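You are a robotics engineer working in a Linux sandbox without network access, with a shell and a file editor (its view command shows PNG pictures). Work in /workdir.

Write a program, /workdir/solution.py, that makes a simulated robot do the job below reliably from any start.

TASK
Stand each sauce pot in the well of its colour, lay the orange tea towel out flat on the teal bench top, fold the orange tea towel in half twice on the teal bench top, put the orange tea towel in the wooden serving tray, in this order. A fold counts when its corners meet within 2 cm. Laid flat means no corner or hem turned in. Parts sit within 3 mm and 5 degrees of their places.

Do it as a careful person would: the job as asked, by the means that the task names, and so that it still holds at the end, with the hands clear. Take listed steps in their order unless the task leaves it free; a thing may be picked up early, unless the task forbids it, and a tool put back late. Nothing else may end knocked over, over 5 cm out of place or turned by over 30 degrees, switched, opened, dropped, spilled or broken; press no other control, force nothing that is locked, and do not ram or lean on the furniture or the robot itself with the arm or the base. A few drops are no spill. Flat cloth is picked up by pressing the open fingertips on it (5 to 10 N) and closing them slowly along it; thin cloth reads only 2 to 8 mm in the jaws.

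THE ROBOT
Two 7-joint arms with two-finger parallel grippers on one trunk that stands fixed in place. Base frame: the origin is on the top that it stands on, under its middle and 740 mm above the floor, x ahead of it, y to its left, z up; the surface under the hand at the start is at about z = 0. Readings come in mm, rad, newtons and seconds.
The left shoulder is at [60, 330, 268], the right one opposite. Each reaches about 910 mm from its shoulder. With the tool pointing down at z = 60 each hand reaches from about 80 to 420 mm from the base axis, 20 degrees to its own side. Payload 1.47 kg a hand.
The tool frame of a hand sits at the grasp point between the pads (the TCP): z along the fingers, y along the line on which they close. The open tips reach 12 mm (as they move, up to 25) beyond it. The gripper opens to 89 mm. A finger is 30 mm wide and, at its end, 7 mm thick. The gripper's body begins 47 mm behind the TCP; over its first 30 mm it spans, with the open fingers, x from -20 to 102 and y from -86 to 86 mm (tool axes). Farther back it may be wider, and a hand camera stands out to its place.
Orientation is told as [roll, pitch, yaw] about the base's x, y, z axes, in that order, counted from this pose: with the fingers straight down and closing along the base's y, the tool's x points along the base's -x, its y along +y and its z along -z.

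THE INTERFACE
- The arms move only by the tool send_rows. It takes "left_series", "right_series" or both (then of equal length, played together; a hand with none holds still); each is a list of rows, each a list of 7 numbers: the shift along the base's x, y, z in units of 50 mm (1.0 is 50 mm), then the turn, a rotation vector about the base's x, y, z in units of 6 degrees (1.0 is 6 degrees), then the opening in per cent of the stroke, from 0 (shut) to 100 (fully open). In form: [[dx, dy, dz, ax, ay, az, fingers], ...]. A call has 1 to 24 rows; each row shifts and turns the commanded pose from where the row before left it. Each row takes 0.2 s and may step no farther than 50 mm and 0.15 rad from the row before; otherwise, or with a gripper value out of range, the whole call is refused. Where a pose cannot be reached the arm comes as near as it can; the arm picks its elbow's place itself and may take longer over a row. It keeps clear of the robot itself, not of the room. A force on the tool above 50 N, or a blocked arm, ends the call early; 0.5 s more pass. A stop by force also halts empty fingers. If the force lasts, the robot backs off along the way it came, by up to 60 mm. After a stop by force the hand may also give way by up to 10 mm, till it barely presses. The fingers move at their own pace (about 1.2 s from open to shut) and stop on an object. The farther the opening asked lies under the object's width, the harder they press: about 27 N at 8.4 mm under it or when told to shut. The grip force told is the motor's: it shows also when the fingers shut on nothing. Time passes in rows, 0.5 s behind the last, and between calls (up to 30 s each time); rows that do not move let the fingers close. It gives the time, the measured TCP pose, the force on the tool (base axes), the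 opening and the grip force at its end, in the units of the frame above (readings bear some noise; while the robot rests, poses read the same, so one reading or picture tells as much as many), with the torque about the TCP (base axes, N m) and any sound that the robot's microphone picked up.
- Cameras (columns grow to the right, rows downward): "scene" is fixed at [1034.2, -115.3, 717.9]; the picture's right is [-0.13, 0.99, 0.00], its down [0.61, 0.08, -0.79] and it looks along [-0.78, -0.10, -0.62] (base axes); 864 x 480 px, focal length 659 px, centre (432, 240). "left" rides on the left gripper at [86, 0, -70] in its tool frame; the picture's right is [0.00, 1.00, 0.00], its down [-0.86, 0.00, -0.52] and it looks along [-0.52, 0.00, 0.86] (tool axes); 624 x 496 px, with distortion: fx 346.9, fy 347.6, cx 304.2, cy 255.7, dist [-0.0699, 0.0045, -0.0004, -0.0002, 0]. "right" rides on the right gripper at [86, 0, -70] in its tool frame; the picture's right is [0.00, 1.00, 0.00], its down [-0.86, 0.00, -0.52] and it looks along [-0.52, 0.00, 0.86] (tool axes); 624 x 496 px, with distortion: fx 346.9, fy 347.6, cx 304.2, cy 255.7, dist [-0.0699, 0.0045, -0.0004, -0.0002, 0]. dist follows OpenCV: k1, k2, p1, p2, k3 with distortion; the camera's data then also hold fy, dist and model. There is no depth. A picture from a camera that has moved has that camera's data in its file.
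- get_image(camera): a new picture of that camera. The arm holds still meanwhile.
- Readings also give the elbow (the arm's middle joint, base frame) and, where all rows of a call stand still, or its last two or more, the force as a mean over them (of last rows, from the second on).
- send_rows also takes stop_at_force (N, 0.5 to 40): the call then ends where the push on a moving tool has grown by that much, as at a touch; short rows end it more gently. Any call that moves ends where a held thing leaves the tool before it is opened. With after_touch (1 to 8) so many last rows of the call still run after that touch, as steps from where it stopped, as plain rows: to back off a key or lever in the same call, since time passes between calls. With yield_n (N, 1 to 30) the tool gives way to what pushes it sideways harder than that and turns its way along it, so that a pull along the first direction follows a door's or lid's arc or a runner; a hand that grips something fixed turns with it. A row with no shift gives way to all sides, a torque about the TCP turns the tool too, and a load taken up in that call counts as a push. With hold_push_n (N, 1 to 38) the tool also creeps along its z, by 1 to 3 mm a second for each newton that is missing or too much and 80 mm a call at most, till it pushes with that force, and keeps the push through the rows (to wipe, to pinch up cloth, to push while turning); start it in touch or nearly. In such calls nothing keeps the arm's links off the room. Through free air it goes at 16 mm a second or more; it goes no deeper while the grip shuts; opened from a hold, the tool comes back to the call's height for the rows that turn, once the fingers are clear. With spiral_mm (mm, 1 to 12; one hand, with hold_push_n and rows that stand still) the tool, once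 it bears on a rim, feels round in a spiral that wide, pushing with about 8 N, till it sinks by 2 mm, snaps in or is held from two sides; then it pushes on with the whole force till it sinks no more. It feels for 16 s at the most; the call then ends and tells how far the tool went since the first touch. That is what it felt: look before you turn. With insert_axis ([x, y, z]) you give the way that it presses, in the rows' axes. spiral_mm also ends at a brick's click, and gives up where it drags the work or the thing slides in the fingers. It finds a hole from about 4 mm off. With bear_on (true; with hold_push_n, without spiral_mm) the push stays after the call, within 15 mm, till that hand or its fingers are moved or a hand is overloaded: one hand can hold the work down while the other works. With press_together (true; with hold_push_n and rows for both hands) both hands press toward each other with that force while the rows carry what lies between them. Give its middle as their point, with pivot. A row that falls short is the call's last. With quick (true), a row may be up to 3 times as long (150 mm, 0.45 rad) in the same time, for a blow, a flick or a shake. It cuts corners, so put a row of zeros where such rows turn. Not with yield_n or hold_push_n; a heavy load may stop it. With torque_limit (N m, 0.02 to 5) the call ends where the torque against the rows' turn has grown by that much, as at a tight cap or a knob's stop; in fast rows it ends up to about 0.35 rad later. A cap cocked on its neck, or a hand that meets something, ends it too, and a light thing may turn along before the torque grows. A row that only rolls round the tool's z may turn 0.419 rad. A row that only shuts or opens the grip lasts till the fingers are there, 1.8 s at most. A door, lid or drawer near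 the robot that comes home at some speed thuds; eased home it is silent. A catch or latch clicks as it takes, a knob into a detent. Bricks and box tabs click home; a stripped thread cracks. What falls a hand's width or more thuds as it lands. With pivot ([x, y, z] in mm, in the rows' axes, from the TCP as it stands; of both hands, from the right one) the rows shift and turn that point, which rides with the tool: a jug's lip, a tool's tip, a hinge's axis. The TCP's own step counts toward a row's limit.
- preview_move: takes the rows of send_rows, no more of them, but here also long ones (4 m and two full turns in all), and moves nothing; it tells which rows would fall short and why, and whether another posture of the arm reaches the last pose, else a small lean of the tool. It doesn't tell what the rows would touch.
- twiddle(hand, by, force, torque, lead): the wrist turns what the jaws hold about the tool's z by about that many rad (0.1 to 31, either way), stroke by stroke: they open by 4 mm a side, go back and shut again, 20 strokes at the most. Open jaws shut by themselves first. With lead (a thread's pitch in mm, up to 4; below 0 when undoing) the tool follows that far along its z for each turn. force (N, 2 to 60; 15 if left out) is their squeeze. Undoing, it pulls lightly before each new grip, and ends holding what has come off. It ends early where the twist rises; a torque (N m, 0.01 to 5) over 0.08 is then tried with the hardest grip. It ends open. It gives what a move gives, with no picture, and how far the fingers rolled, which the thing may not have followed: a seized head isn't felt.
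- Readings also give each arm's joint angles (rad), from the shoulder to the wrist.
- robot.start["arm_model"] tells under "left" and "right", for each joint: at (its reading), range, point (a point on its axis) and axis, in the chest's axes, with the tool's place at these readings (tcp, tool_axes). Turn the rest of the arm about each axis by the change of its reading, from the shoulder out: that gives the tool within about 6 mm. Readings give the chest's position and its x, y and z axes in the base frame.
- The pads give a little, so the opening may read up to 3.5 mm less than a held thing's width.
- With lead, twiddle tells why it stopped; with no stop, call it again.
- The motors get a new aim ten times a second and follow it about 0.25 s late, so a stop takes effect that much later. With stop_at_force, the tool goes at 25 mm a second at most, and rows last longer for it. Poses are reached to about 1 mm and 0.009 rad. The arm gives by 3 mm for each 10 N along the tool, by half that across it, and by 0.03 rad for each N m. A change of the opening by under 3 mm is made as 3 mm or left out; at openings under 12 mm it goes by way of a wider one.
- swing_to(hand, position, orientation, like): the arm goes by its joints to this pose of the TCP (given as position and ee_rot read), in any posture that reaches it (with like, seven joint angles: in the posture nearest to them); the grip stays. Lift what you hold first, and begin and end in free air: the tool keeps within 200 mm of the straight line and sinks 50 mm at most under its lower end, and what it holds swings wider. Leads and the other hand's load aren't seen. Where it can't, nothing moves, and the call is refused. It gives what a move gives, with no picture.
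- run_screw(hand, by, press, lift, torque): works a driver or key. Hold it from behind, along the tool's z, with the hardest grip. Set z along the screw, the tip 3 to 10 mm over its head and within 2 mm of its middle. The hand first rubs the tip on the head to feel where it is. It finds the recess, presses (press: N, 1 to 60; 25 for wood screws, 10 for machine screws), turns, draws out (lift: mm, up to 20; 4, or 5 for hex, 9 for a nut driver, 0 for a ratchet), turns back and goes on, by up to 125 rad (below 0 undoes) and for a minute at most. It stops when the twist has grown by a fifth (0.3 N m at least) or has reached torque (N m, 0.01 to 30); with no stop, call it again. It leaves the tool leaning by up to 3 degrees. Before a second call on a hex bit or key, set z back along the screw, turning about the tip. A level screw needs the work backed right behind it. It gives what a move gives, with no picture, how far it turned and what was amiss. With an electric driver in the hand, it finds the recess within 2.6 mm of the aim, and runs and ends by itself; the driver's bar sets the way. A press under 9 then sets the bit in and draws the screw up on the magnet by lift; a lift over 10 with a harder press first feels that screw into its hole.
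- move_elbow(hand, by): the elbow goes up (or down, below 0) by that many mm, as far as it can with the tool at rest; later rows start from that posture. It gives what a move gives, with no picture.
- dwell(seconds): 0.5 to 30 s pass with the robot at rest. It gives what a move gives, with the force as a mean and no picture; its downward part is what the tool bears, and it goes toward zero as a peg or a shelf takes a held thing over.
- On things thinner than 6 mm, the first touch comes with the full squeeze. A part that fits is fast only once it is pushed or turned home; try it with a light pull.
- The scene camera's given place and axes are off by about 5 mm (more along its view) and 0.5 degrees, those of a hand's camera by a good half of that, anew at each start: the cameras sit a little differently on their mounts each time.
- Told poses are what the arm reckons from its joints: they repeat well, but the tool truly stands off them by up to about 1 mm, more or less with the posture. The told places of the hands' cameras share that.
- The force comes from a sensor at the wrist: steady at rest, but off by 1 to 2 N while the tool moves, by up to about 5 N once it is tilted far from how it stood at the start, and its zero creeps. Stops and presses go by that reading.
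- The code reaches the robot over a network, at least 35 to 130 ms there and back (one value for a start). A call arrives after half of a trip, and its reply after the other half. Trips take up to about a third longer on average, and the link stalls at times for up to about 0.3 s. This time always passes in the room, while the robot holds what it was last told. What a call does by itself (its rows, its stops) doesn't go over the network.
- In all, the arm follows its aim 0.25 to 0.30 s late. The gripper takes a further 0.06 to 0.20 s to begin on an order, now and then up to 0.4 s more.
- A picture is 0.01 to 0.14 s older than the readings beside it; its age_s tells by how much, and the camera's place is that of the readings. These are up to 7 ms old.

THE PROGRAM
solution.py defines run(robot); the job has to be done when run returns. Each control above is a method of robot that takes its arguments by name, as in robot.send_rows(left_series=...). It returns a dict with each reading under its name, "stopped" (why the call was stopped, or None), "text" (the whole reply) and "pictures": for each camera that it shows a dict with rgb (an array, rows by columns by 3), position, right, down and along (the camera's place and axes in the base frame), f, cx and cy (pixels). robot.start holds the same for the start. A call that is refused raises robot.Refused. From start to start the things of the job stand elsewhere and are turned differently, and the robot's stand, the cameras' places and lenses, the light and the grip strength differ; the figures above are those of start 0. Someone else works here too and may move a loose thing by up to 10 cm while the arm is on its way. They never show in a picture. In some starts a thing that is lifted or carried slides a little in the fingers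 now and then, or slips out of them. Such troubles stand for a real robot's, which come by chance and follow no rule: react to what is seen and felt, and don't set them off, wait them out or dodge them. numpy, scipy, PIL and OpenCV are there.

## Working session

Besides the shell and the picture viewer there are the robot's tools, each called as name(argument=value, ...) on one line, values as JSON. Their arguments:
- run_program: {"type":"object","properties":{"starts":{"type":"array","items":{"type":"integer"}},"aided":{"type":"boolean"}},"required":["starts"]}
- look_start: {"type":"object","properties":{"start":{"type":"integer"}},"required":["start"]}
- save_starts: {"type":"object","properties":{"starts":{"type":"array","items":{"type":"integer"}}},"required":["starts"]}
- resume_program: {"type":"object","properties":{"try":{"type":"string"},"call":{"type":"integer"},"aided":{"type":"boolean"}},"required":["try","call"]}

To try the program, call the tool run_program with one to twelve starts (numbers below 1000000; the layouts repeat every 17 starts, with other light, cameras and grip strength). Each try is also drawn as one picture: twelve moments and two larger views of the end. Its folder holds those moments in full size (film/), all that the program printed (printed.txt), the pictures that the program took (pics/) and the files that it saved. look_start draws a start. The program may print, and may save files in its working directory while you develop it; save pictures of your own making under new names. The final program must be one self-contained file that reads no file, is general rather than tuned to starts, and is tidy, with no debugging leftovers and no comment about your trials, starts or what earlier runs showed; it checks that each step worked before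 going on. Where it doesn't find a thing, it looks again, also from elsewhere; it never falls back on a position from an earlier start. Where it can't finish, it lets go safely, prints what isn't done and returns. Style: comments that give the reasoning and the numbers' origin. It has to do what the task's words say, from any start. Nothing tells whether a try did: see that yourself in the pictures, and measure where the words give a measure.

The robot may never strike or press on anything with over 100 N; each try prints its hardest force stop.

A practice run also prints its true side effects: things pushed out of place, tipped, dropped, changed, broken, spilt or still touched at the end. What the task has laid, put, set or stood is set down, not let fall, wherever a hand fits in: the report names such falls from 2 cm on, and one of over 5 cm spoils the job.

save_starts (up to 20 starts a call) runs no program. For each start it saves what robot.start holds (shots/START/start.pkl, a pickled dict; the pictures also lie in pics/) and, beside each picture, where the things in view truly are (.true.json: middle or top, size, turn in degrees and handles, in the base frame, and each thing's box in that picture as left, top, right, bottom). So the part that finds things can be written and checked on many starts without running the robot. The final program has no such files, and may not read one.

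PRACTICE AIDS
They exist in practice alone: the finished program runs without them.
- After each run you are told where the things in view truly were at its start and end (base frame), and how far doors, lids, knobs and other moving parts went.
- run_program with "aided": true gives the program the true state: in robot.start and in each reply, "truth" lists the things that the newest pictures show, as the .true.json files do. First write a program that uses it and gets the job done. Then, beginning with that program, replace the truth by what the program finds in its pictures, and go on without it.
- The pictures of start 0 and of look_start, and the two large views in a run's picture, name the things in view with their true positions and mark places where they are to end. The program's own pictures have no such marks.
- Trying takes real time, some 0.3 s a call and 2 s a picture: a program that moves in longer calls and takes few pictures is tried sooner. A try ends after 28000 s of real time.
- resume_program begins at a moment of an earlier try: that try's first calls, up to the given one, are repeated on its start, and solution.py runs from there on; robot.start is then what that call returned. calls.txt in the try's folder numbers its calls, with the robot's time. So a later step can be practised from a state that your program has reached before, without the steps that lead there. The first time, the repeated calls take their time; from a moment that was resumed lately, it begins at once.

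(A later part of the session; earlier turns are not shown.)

```bash
cd /workdir; cat dev/p1t_see.py; grep -n "^def \|^class \|^[A-Z_, ]* = " dev/p1_see.py
```

```text
# --------------------------------------------------------- finding the towel

# Measured in pictures of the towel lying flat: its sides, and how far inside a long and
# a short hem a pale stripe runs.
LONG, SHORT = 400.0, 280.0
STRIPE_IN, STRIPE_PITCH = (19.5, 39.0), 39.0

# The sides point away from the corner; the cloth lies anticlockwise from the first.
Corner = namedtuple("Corner", "place sides angle crooked")
Hem = namedtuple("Hem", "marks first last score")   # the axes there: along it, and inward
Tip = namedtuple("Tip", "place spot plain")


def disc(radius):
    return cv2.getStructuringElement(cv2.MORPH_ELLIPSE, (2 * radius + 1,) * 2)


def line_through(points):
    """A point on the best line, and its direction from the first point to the last."""
    way = np.linalg.svd(points - points.mean(axis=0))[2][0]
    return points.mean(axis=0), way * np.sign(way @ (points[-1] - points[0]))


def crossing(p, a, q, b):
    return p + a * np.linalg.lstsq(np.c_[a, -b], q - p, rcond=None)[0][0]


def find_heap(views, bench, tray):
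    """The crumpled towel as two posts to keep off, a wide low and a narrow high one."""
    grid = Grid(bench.min(axis=0), bench.max(axis=0), 4.0)
    orange = (grid.share(views, "orange", 25.0) > 0.3) & (depth_in(tray.footprint, grid.xy) < -10)
    points = outline(ndimage.binary_opening(ndimage.binary_closing(orange, iterations=3), iterations=2))
    if len(points) < 40:
        return []
    middle, radius = cv2.minEnclosingCircle(grid.place(points[:, ::-1]).astype(np.float32))
    return [(*middle, 0.9 * radius, 0, 40), (*middle, 0.5 * radius, 0, 90)]


class Outline:
    """The towel's outline on the level z, within the polygon `region`, from one picture:
    a point every 2 mm, anticlockwise. `free` tells where bare bench shows just outside
    it, so that it is the cloth's edge there and not that of something hiding the cloth.
    Wood is close to the towel's colour: all that `tray` hides is left out, and without a
    tray to leave out, the towel is taken to lie on wood and only its orange counts."""

    def __init__(self, view, region, tray, z=2.0):
        self.view, self.z = view, z
        grid = Grid(region.min(axis=0), region.max(axis=0), 1.5)
        allowed = depth_in(region, grid.xy) > 0
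        if tray is not None:
            foot, eye = tray.footprint, view.origin
            tops = eye[:2] + (foot - eye[:2]) * (eye[2] - z) / (eye[2] - WALL_Z)
            allowed &= depth_in(cv2.convexHull(np.r_[foot, tops].astype(np.float32))[:, 0], grid.xy) < -6
        orange, cloth = (((view.sample(view.mask[m], at(grid.xy, z)) > 0.5) & allowed).astype(np.uint8)
                         for m in ("orange", "cloth"))
        orange = cv2.morphologyEx(orange, cv2.MORPH_OPEN, np.ones((2, 2), np.uint8)) & orange
        mask = cv2.morphologyEx(orange, cv2.MORPH_CLOSE, disc(6))
        if tray is not None:
            # The pale stripes count only beside orange: the arms have nearly their colour.
            mask = cv2.morphologyEx(mask | cloth & cv2.dilate(orange, disc(9)), cv2.MORPH_CLOSE, disc(2))
        border = outline(cv2.morphologyEx(mask, cv2.MORPH_OPEN, disc(2)))
        self.found = len(border) > 60
        if not self.found:
            return
        self.cells = grid.xy[cv2.fillPoly(np.zeros_like(mask), [border], 1) > 0]
        self.share = len(self.cells) * grid.cell ** 2 / (LONG * SHORT)   # of the flat towel's area
        self.middle = self.cells.mean(axis=0)
        points = ndimage.gaussian_filter1d(grid.place(border[:, ::-1]), 1.0, axis=0, mode="wrap")
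        if cv2.contourArea(points.astype(np.float32), oriented=True) < 0:
            points = points[::-1]
        run = np.cumsum(np.linalg.norm(points - np.roll(points, 1, axis=0), axis=1))
        even = np.arange(0.0, run[-1], 2.0)
        points = np.stack([np.interp(even, run, c, period=run[-1]) for c in points.T], axis=1)
        along = np.roll(points, -2, axis=0) - np.roll(points, 2, axis=0)
        self.outward = -left_of(along) / np.maximum(np.linalg.norm(along, axis=1, keepdims=True), 1e-6)
        self.points = points + grid.cell / 2 * self.outward   # the border ran through the cells' middles
        teal = view.sample(view.mask["teal"], at(self.points + 6 * self.outward, z))
        self.free = ndimage.uniform_filter1d(teal, 7, mode="wrap") > 0.35

    def nearest(self, place):
        return int(np.linalg.norm(self.points - place, axis=1).argmin())

    def depth(self, place):
        """How far a place lies inside the outline; below 0 outside."""
        return cv2.pointPolygonTest(self.points.astype(np.float32), tuple(map(float, place)), True)

    def stretch(self, i, first, last):
        """The outline from `first` to `last` mm past its point i; before it below 0."""
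        return self.points[(i + np.linspace(first / 2, last / 2, 24).round().astype(int)) % len(self.points)]

    @cached_property
    def corners(self):
        """Where the outline turns outward by 35 degrees or more within 30 mm either way."""
        points, count = self.points, len(self.points)
        ahead, behind = (np.roll(points, k, axis=0) - points for k in (-15, 15))
        angles = np.degrees(np.arctan2(*behind.T[::-1]) - np.arctan2(*ahead.T[::-1])) % 360
        sharpest = ndimage.minimum_filter1d(angles, 25, mode="wrap")
        corners = []
        for i in np.nonzero((angles == sharpest) & (angles < 145))[0]:
            if self.free[(i + np.arange(-18, 19)) % count].mean() < 0.85:
                continue
            parts = self.stretch(i, 6, 52), self.stretch(i, -6, -52)
            (p, a), (q, b) = map(line_through, parts)
            meet = crossing(p, a, q, b)
            crooked = float(np.std(parts[0] @ left_of(a)) + np.std(parts[1] @ left_of(b)))
            corners.append(Corner(meet if dist(meet, points[i]) < 12 else points[i], (a, b),
                                  (heading(b) - heading(a)) % 360, crooked))
        return corners

    @cached_property
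    def box(self):
        """The tightest rectangle round it: middle, direction of the long side, size."""
        middle, size, yaw = cv2.minAreaRect(self.points.astype(np.float32))
        return np.array(middle), yaw + 90 * (size[0] < size[1]), np.array(sorted(size, reverse=True))

    @cached_property
    def frame(self):
        """That rectangle's corners, anticlockwise; the first two share a long side."""
        return rectangle(*self.box)

    @cached_property
    def spans(self):
        """The cloth's length and its width, each on seven lines spread over the rectangle."""
        middle, yaw, size = self.box
        local = (self.points - middle) @ direction([yaw, yaw + 90]).T
        return np.array([[np.ptp(local[np.abs(local[:, 1 - k] - line) < 2.5, k])
                          for line in np.linspace(-1, 1, 7) * max(size[1 - k] / 2 - 25, 0)] for k in (0, 1)])

    @cached_property
    def cuts(self):
        """How much of each corner is missing: how far the cloth stays from where its two
        sides would meet. Unlike the rectangle's corner, that holds for skewed cloth too."""
        cuts = []
        for i in map(self.nearest, self.frame):
            meet = crossing(*line_through(self.stretch(i, 35, 110)), *line_through(self.stretch(i, -35, -110)))
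            cuts.append(dist(meet, self.points[self.nearest(meet)]))
        return np.array(cuts)

    def axis(self, toward):
        """The direction of its length that points more or less that way."""
        return direction(self.box[1]) * np.copysign(1.0, direction(self.box[1]) @ toward)

    def end(self, way):
        """The middle of the side of its rectangle that faces `way`, on the cloth's edge."""
        middle = self.box[0]
        near = np.abs((self.points - middle) @ left_of(way)) < 15
        return middle + ((self.points[near] - middle) @ way).max() * way

    def hem_share(self, a, b, stripe_in):
        """How much of the outline from a anticlockwise to b is a true hem and not a fold,
        told by the pale stripe that runs `stripe_in` mm inside a hem."""
        i = self.nearest(a)
        part = self.stretch(i, 20, 2 * ((self.nearest(b) - i) % len(self.points)) - 20)
        inside = part[:, None] + np.outer(stripe_in + np.array([-2.5, 0, 2.5]), left_of(unit(b - a)))
        orange = self.view.sample(self.view.mask["orange"], at(inside, self.z))
        return float((orange.min(axis=1) < 0.3).mean())

    def weave(self, origin, along, inward, turns, span, cell):
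        """Fits the stripes of flat cloth in a patch beside a hem. The patch's `cell` is
        given along the hem and inward, from a corner or a stripe's end at `origin`. It may
        shift by `span` mm and turn. Returns the correlation, the origin and the turn."""
        u, v = Grid(*np.transpose(cell), 3.0).xy.reshape(-1, 2).T
        near = np.minimum(*(np.abs(x % STRIPE_PITCH - STRIPE_PITCH / 2) for x in (u + STRIPE_PITCH / 2, v)))
        stripes = (9.0 - near).clip(0, 6)   # 12 mm wide, and blurred
        stripes = unit(stripes - stripes.mean())
        shifts = Grid((-span, -span), (span + 1, span + 1), 2.0).xy.reshape(-1, 2)
        fits = []
        for turn in turns:
            axes = np.array([along, inward]) @ direction([turn, turn + 90])
            pale = self.view.sample(self.view.pale, at(origin + shifts[:, None] + np.c_[u, v] @ axes, self.z)).clip(0.5, 0.9)
            pale -= pale.mean(axis=1, keepdims=True)
            scores = pale @ stripes / (np.linalg.norm(pale, axis=1) + 0.2)
            fits.append((float(scores.max()), origin + shifts[scores.argmax()], axes))
        return max(fits, key=lambda f: f[0])

    def face(self):
        """How well the stripes of one flat piece cover its rectangle, counted from a corner."""
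        frame, cell = self.frame, [(10, side - 20) for side in self.box[2]]
        return max(self.weave(frame[k], unit(frame[k ^ 1] - frame[k]), unit(frame[3 - k] - frame[k]), (-2, 0, 2), 10, cell)[0]
                   for k in range(4))

    @cached_property
    def hems(self):
        """The long hems that start at a true corner, told from a fold's corner by the
        stripes, each followed from stripe to stripe as far as it lies flat and uncovered."""
        hems = []
        for corner in self.corners:
            a, b = corner.sides
            middle = heading(unit(a) + unit(b))
            fits = [self.weave(corner.place, *direction([middle - s, middle + s]), range(-15, 16, 5), 6, ((13, 62), (9, 50)))
                    for s in (45, -45)]
            score, origin, axes = max(fits, key=lambda f: f[0])
            if score < 0.72 or abs(corner.angle - 90) > 30:
                continue
            marks, first = [origin, origin + STRIPE_PITCH * axes[0]], axes
            while len(marks) < 10:
                fit, place, turned = self.weave(marks[-1] + STRIPE_PITCH * axes[0], *axes, (-6, -3, 0, 3, 6), 4, ((-26, 20), (8, 38)))
                # Where the stripes run on beyond it, the line is no hem.
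                if fit < 0.75 or self.weave(place, *turned, (0,), 0, ((-26, 20), (-38, -8)))[0] > 0.7:
                    break
                marks.append(place)
                axes = turned
            hems.append(Hem(np.array(marks), first, axes, score))
        return hems

    def tip(self, way, near=None):
        """The end that lies farthest along `way`, of those within 60 mm of `near` if that
        is given: its place, the middle of the cloth 28 mm in from it, and whether it is
        in plain view."""
        astray = 0 if near is None else np.linalg.norm(self.points - near, axis=1) > 60
        i = (self.points @ way - 1e4 * astray).argmax()
        ring = self.cells[np.abs(np.linalg.norm(self.cells - self.points[i], axis=1) - 28) < 6]
        plain = self.free[(i + np.arange(-10, 11)) % len(self.free)].mean() > 0.6
        return Tip(self.points[i], ring.mean(axis=0) if len(ring) else self.middle, plain)

    def still_fits(self, view):
        """Whether a later picture agrees with this outline to 8 mm, as far as it shows it."""
        inner, outer = (at(self.points[self.free] + d * self.outward[self.free], self.z) for d in (-8, 8))
        cloth, bench = view.mask["orange"], view.mask["teal"]
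        agree = view.sample(cloth, inner).sum() + view.sample(bench, outer).sum()
        differ = view.sample(bench, inner).sum() + view.sample(cloth, outer).sum()
        return differ < 0.15 * agree + 5
6:POT_RADIUS, POT_HEIGHT = 17.3, 60.0
7:COLOURS = ("red", "white", "green", "yellow")
8:RIM_RADIUS, RIM_Z, WELL_PITCH = 21.0, 24.0, 48.0   # middle of the 4 mm wide rim
9:FLOOR_Z, WALL_Z = 6.0, 32.0                        # the tray's floor and wall top
10:BOX = np.array([194.0, 240.0])                     # the tray without the wells' shelf
11:ROW_OFFSET, SHELF_END = 156.0, 182.0               # wells and shelf, from the box's middle
14:class Grid:
38:def square(middle, span):
43:def outline(mask):
49:def depth_in(polygon, points):
56:def rectangle(middle, yaw, size):
61:def find_bench(views):
72:class Tray:
102:def find_tray(views, bench):
119:def rim_score(view, places):
128:def find_rims(view, tray):
142:def tray_from_rims(rims):
147:def rim_votes(view, rims):
153:def fit_mount(sightings, z, shape, guess):
168:def pot_outline(view, places, foot, grow):
178:def pot_score(view, colour, places, foot):
188:def find_pot(view, colour, region, foot=0.0):
205:def pot_drop(view, place, foot):
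220:def pot_shape(view, colour, near, foot, allowed):
258:def seam(view, middle, axis):
```

```bash
cd /workdir; sed -n 43,101p dev/p1_see.py; ls runs | grep ^047; awk '/^def exp/,0' runs/047_start35*/solution.py | head -30; grep -n "def pat" -A8 runs/047_start35*/solution.py; grep "^C" runs/047_start35*/log.txt | cut -c1-220 | head -20; sed -n '/^class Survey/,/^class PotJob/p' dev/p3_pots.py
```

```text
def outline(mask):
    """The outer contour of the mask's largest patch, as (column, row) points."""
    contours = cv2.findContours(mask.astype(np.uint8), cv2.RETR_EXTERNAL, cv2.CHAIN_APPROX_NONE)[0]
    return max(contours, key=cv2.contourArea)[:, 0] if contours else np.zeros((0, 2), np.int32)


def depth_in(polygon, points):
    """How far the points lie inside a convex, anticlockwise polygon; below 0 outside."""
    edges = np.roll(polygon, -1, axis=0) - polygon
    inward = left_of(edges / np.linalg.norm(edges, axis=1, keepdims=True))
    return (np.asarray(points)[..., :2] @ inward.T - (polygon * inward).sum(axis=1)).min(axis=-1)


def rectangle(middle, yaw, size):
    signs = np.array([[-1, -1], [1, -1], [1, 1], [-1, 1]]) / 2
    return middle + signs * size @ direction([yaw, yaw + 90])


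def find_bench(views):
    """The outline, anticlockwise, of as much of the bench top as the views show."""
    grid = Grid((-400, -1100), (800, 1100), 4.0)
    teal = ndimage.binary_closing(grid.share(views, "teal", 0.0) > 0.45, iterations=2)
    points = outline(ndimage.binary_opening(teal, iterations=3))
    if len(points) < 200:
        return None
    hull = cv2.convexHull(grid.place(points[:, ::-1]).astype(np.float32))
    return cv2.approxPolyDP(hull, 4.0, True)[:, 0].astype(float)


class Tray:
    """The middle of the tray's box and the direction from there to the row of wells."""

    def __init__(self, middle, yaw):
        self.middle, self.yaw = np.array(middle, float), float(yaw)

    @cached_property
    def wells(self):
        along = WELL_PITCH * (np.arange(4)[:, None] - 1.5) * direction(self.yaw - 90)
        return self.middle + ROW_OFFSET * direction(self.yaw) + along

    @cached_property
    def box(self):
        return rectangle(self.middle, self.yaw, BOX[::-1])

    @cached_property
    def footprint(self):
        middle = self.middle + (SHELF_END - BOX[1] / 2) / 2 * direction(self.yaw)
        return rectangle(middle, self.yaw, np.array([SHELF_END + BOX[1] / 2, BOX[0]]))

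    def pattern(self, xy):
        """Weights for the points: wood on the box but not around it, colour on the wells."""
        local = (xy - self.middle) @ direction([self.yaw, self.yaw + 90]).T
        beyond = (np.abs(local) - BOX[::-1] / 2 + 2).max(axis=-1)
        wells = np.linalg.norm(xy[..., None, :] - self.wells, axis=-1).min(axis=-1) < RIM_RADIUS + 2
        inside = (beyond < 0) & (beyond > -22)
        around = (beyond > 0) & (beyond < 22) & (local[..., 0] < BOX[1] / 2)
        return inside / inside.sum() - around / around.sum(), wells / wells.sum()


047_start35
def exp(j):
    j.last_seen = j.middle
    j.fold_across(j.see_towel(460., 5.), SIGN)
    seen = top(j, 300., 8.)
    way = -j.side * SIGN
    k = int(np.argmax(seen.frame @ (way + AHEAD)))
    pat(j, seen, k, 'right', 55., 20.)
    seen = top(j, 300., 8.)
SIGN = 1
def run(robot): guarded(robot, exp)
453:    def pattern(self, xy):
454-        """Weights for the points: wood on the box but not around it, colour on the wells."""
455-        local = (xy - self.middle) @ direction([self.yaw, self.yaw + 90]).T
456-        beyond = (np.abs(local) - BOX[::-1] / 2 + 2).max(axis=-1)
457-        wells = np.linalg.norm(xy[..., None, :] - self.wells, axis=-1).min(axis=-1) < RIM_RADIUS + 2
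458-        inside = (beyond < 0) & (beyond > -22)
459-        around = (beyond > 0) & (beyond < 22) & (local[..., 0] < BOX[1] / 2)
460-        return inside / inside.sum() - around / around.sum(), wells / wells.sum()
461-
--
2497:def pat(j, seen, k, hand, start=40., stop=12.):
2498-    before, corner, after = seen.frame[[k - 1, k, (k + 1) % 4]]
2499-    outward = unit(unit(corner - before) + unit(corner - after))
2500-    pose = j.either_way(hand, corner - start * outward, heading(outward) + 90, 12.0)
2501-    j.come_down({hand: pose.moved(4 * UP)}, 12.)
2502-    j.go(j.shifted([hand], (0.0, 11), ((start - stop) * outward, 10)), 9.0)
2503-    j.rub([hand], 6.0, outward); corners(j, 'pat', hand)
2504-    j.release([hand])
2505-def exp(j):
C pat #7 [[411,-53,1],[420,-66,6],[415,-50,2],[416,-59,1]] 26 (39.7 12.4) 559
class Survey(Room):
    """Finds the bench and the things on it, and how the hands' cameras are mounted."""

    def __init__(self, robot):
        super().__init__(robot)
        self.well_colours = None
        self.doubted = set()   # the colours of pots that may have toppled

    @property
    def wells(self):
        return dict(zip(self.well_colours, self.tray.wells))

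    def stands(self, colour):
        return colour in self.pots and dist(self.pots[colour][0], self.wells[colour]) < 5

    def set_tray(self, tray):
        """The pots that stand in their wells go where the tray goes."""
        standing = [c for c in COLOURS if self.well_colours and self.stands(c)]
        self.tray = tray
        self.pots.update({c: (self.wells[c], FLOOR_Z) for c in standing})

    def overviews(self, back=False):
        """Pictures of the whole bench from 500 mm up, each hand sweeping its half;
        with `back`, from other places, which show what lies behind the arms' feet."""
        stations = ([(400, 50, 175, 14), (400, 330, 180, 14), (410, 400, 180, -12), (330, 570, 195, 14)] if not back else
                    [(260, 70, 150, 0), (470, 200, 180, -10), (140, 640, 235, 0)])
        views = []
        self.gap = dict.fromkeys(HANDS, STROKE)
        for pair in zip(stations, stations[::-1]):
            goals = {h: Pose((x, side * y, 430), side * yaw, (lean, 0))
                     for h, side, (x, y, yaw, lean) in zip(HANDS, (1, -1), pair)}
            ways = {h: self.route(h, self.pose(h), goals[h]) for h in HANDS}
            for hand in HANDS:
                self.prepare(hand, ways[hand])
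            self.move(ways)
            views += [self.look(h) for h in HANDS]
        return views

    def survey(self):
        """Looks for everything afresh; where something is missing, from other places too."""
        if self.bench is None:
            # The arms may start with the wrist near its stop, so they first swing to a
            # plain posture, the one farther out first so that the other finds room.
            for hand in sorted(HANDS, key=lambda h: -self.pose(h).p[1] * self.shoulder[h][1]):
                self.swing(hand, Pose((400, self.shoulder[hand][1], 430), 180, (14, 0)))
        else:
            for hand in sorted(HANDS, key=lambda h: self.pose(h).p[1] * self.shoulder[h][1]):
                self.park(hand)
        views, tray = [], None
        for back in (False, True):
            views += self.overviews(back)
            bench = find_bench(views) if self.bench is None else self.bench
            tray = None if bench is None else find_tray(views, bench)
            if tray is None:
                continue
            # This search is good to 8 mm; a closer measure within that still holds.
            if self.tray is None or np.abs(tray.footprint - self.tray.footprint).max() > 12:
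                self.set_tray(tray)
            self.bench = bench
            self.heap = find_heap(views, bench, self.tray)
            self.note_pots(views)
            if self.heap and len(self.pots) == len(COLOURS):
                break
        LOG("survey", self.now["time"], self.bench, tray and (tray.middle, tray.yaw), self.heap, list(self.pots.items()))
        if tray is None:
            raise GiveUp("the tray was not found")

    def bench_places(self, step):
        places = Grid(self.bench.min(axis=0), self.bench.max(axis=0), step).xy.reshape(-1, 2)
        return places[depth_in(self.bench, places) > 0]

    def note_pots(self, views):
        places = self.bench_places(4.0)
        in_tray = depth_in(self.tray.footprint, places) > 0
        for colour in COLOURS:
            if self.well_colours and self.stands(colour):
                continue
            self.pots.pop(colour, None)
            for region, foot in ((places[~in_tray], 0.0), (places[in_tray], FLOOR_Z)):
                found = [f for f in (find_pot(v, colour, region, foot) for v in views) if f[0] > SURE]
                if found and colour not in self.pots:
                    best = max(found, key=lambda f: f[0])[1]
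                    self.pots[colour] = np.median([p for _, p in found if dist(p, best) < 20], axis=0), foot
            if self.well_colours and colour not in self.pots:
                grid = Grid(self.bench.min(axis=0), self.bench.max(axis=0), 4.0)
                patch = ndimage.uniform_filter(grid.share(views, colour, POT_RADIUS) * self.only_pot(colour, grid.xy), 7)
                if patch.max() > 0.25:
                    self.note_pot(colour, grid.place(np.unravel_index(patch.argmax(), patch.shape)))
                    self.doubted.add(colour)

    def note_pot(self, colour, place):
        self.pots[colour] = place, FLOOR_Z * (depth_in(self.tray.footprint, place) > 0)

    def only_pot(self, colour, places):
        """Where this colour can only be its pot's: off its well, the other pots' labels and
        the robot's white feet."""
        posts = self.posts((colour, "towel"))
        posts = np.r_[posts[posts[:, 3] == 0, :3], [(*self.wells[colour], RIM_RADIUS + 2)]]
        aside = np.linalg.norm(places[..., None, :] - posts[:, :2], axis=-1) - posts[:, 2]
        return (aside.min(axis=-1) > 4) & (depth_in(self.bench, places) > 0)

    def shape_in(self, view, colour):
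        return view and pot_shape(view, colour, *self.pots[colour], lambda places: self.only_pot(colour, places))

    def inspect(self, colour):
        """Looks straight down on a pot till two looks agree, since it may still be rolling.
        Returns the direction of its lid if it lies, else None."""
        for hand in sorted(HANDS, key=lambda h: abs(dist(self.pots[colour][0], self.shoulder[h][:2]) - 330)):
            for _ in range(4):
                old = self.pots[colour][0]
                shape = self.shape_in(self.look_at(hand, at(old, POT_RADIUS), 220, leans=(-18, 0, -40, 20)), colour)
                LOG("inspect", colour, hand, old, shape, TRUE(self, colour), self.now["time"])
                if not shape:
                    break
                self.note_pot(colour, shape[0])
                if dist(shape[0], old) < 3:
                    return shape[1]
        return None

    def sightings(self, hand, target, find):
        """What `find` makes of up to three close pictures, the hand turned three ways."""
        sides = [(-80, -55, -110), (0, 25, -25), (80, 55, 110)]
        if self.twist(hand, self.pose(hand)) > 0:
            sides.reverse()
        views = (self.look_at(hand, target, 235, twists) for twists in sides)
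        found = [(view, find(view)) for view in views if view is not None]
        return [(view, places) for view, places in found if places is not None]

    def calibrate_on_wells(self, hand):
        """Finds this hand's camera mount, and with it the wells to half a millimetre."""
        def rims(view):
            places, scores = find_rims(view, self.tray)
            return places if scores.min() > 0.05 else None

        seen = self.sightings(hand, at(self.tray.wells.mean(axis=0), RIM_Z), rims)
        if len(seen) < 2:
            return False
        mount, x, misfit = fit_mount(seen, RIM_Z, lambda x: Tray(x[:2], x[2]).wells,
                                     np.r_[self.tray.middle, self.tray.yaw])
        LOG("mount wells", hand, len(seen), mount, misfit)
        if misfit > 1.5:
            return False
        self.mount[hand], self.tray = mount, Tray(x[:2], x[2])
        votes = sum(rim_votes(*sighting) for sighting in seen)
        self.well_colours = [COLOURS[k] for k in optimize.linear_sum_assignment(-votes)[1]]
        return True

    def calibrate_on_pot(self, hand, colour):
        old, foot = self.pots[colour]

        def lid(view):
            score, place = find_pot(view, colour, square(old, 20), foot)
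            return place[None] if score > SURE else None

        seen = self.sightings(hand, at(old, foot + POT_HEIGHT), lid)
        if len(seen) < 2:
            return False
        mount, place, misfit = fit_mount(seen, foot + POT_HEIGHT, lambda x: x[None], old)
        LOG("mount pot", hand, len(seen), mount, misfit)
        if misfit > 1.5:
            return False
        self.mount[hand], self.pots[colour] = mount, (place, foot)
        return True

    def calibrate(self):
        """The wells are the best marks; a hand that is too far from them uses a pot."""
        first = self.nearer_hand(self.tray.wells.mean(axis=0))
        for _ in range(3):
            if self.calibrate_on_wells(first):
                break
            self.survey()
        else:
            raise GiveUp("the wells were not found")
        hand = other(first)
        foot = self.shoulder[hand][:2]
        if dist(self.tray.wells.mean(axis=0), foot) > 620 or not self.calibrate_on_wells(hand):
            handy = sorted(self.pots, key=lambda c: abs(dist(self.pots[c][0], foot) - 380))
            any(self.calibrate_on_pot(hand, colour) for colour in handy[:2])


# ------------------------------------------------------------------ the pots

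POT_GAP, RELEASE_GAP = 56.0, 45.0   # 10 mm a side to take a pot, 5 mm to let it go
GRASP_Z = 46.0                      # the pads' middle over the pot's foot: above the tray's wall


def pot_pose(place, foot, yaw, lean):
    """The hand round a pot; the pads' middle lies 10 mm beyond the TCP. The hand leans
    only about the line on which it closes, so the pads stay upright."""
    pose = Pose(np.zeros(3), yaw, (lean, 0))
    return pose.to(at(place, foot + GRASP_Z) - 10 * pose.axes[:, 2])


def lying_pose(place, foot, lid, turn, lean):
    """The hand round a lying pot, turned so far from its lid's direction: across it at the
    same spot as on a standing one, or over its ends. With the pads' middle 23 mm up,
    the tips' corners stay 3 mm off the bench."""
    pose = Pose(np.zeros(3), lid + turn, (lean, 0))
    along = 0.0 if turn % 180 else GRASP_Z - POT_HEIGHT / 2
    return pose.to(at(place + along * direction(lid), foot + 23) - 10 * pose.axes[:, 2])


def pot_points(lean):
    """The foot of a held pot, in the tool frame."""
    pose = pot_pose(np.zeros(2), 0.0, 0.0, lean)
    return (at(POT_RADIUS * direction(np.arange(0.0, 360.0, 45.0)), 0.0) - pose.p) @ pose.axes


class PotJob(Survey):
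```

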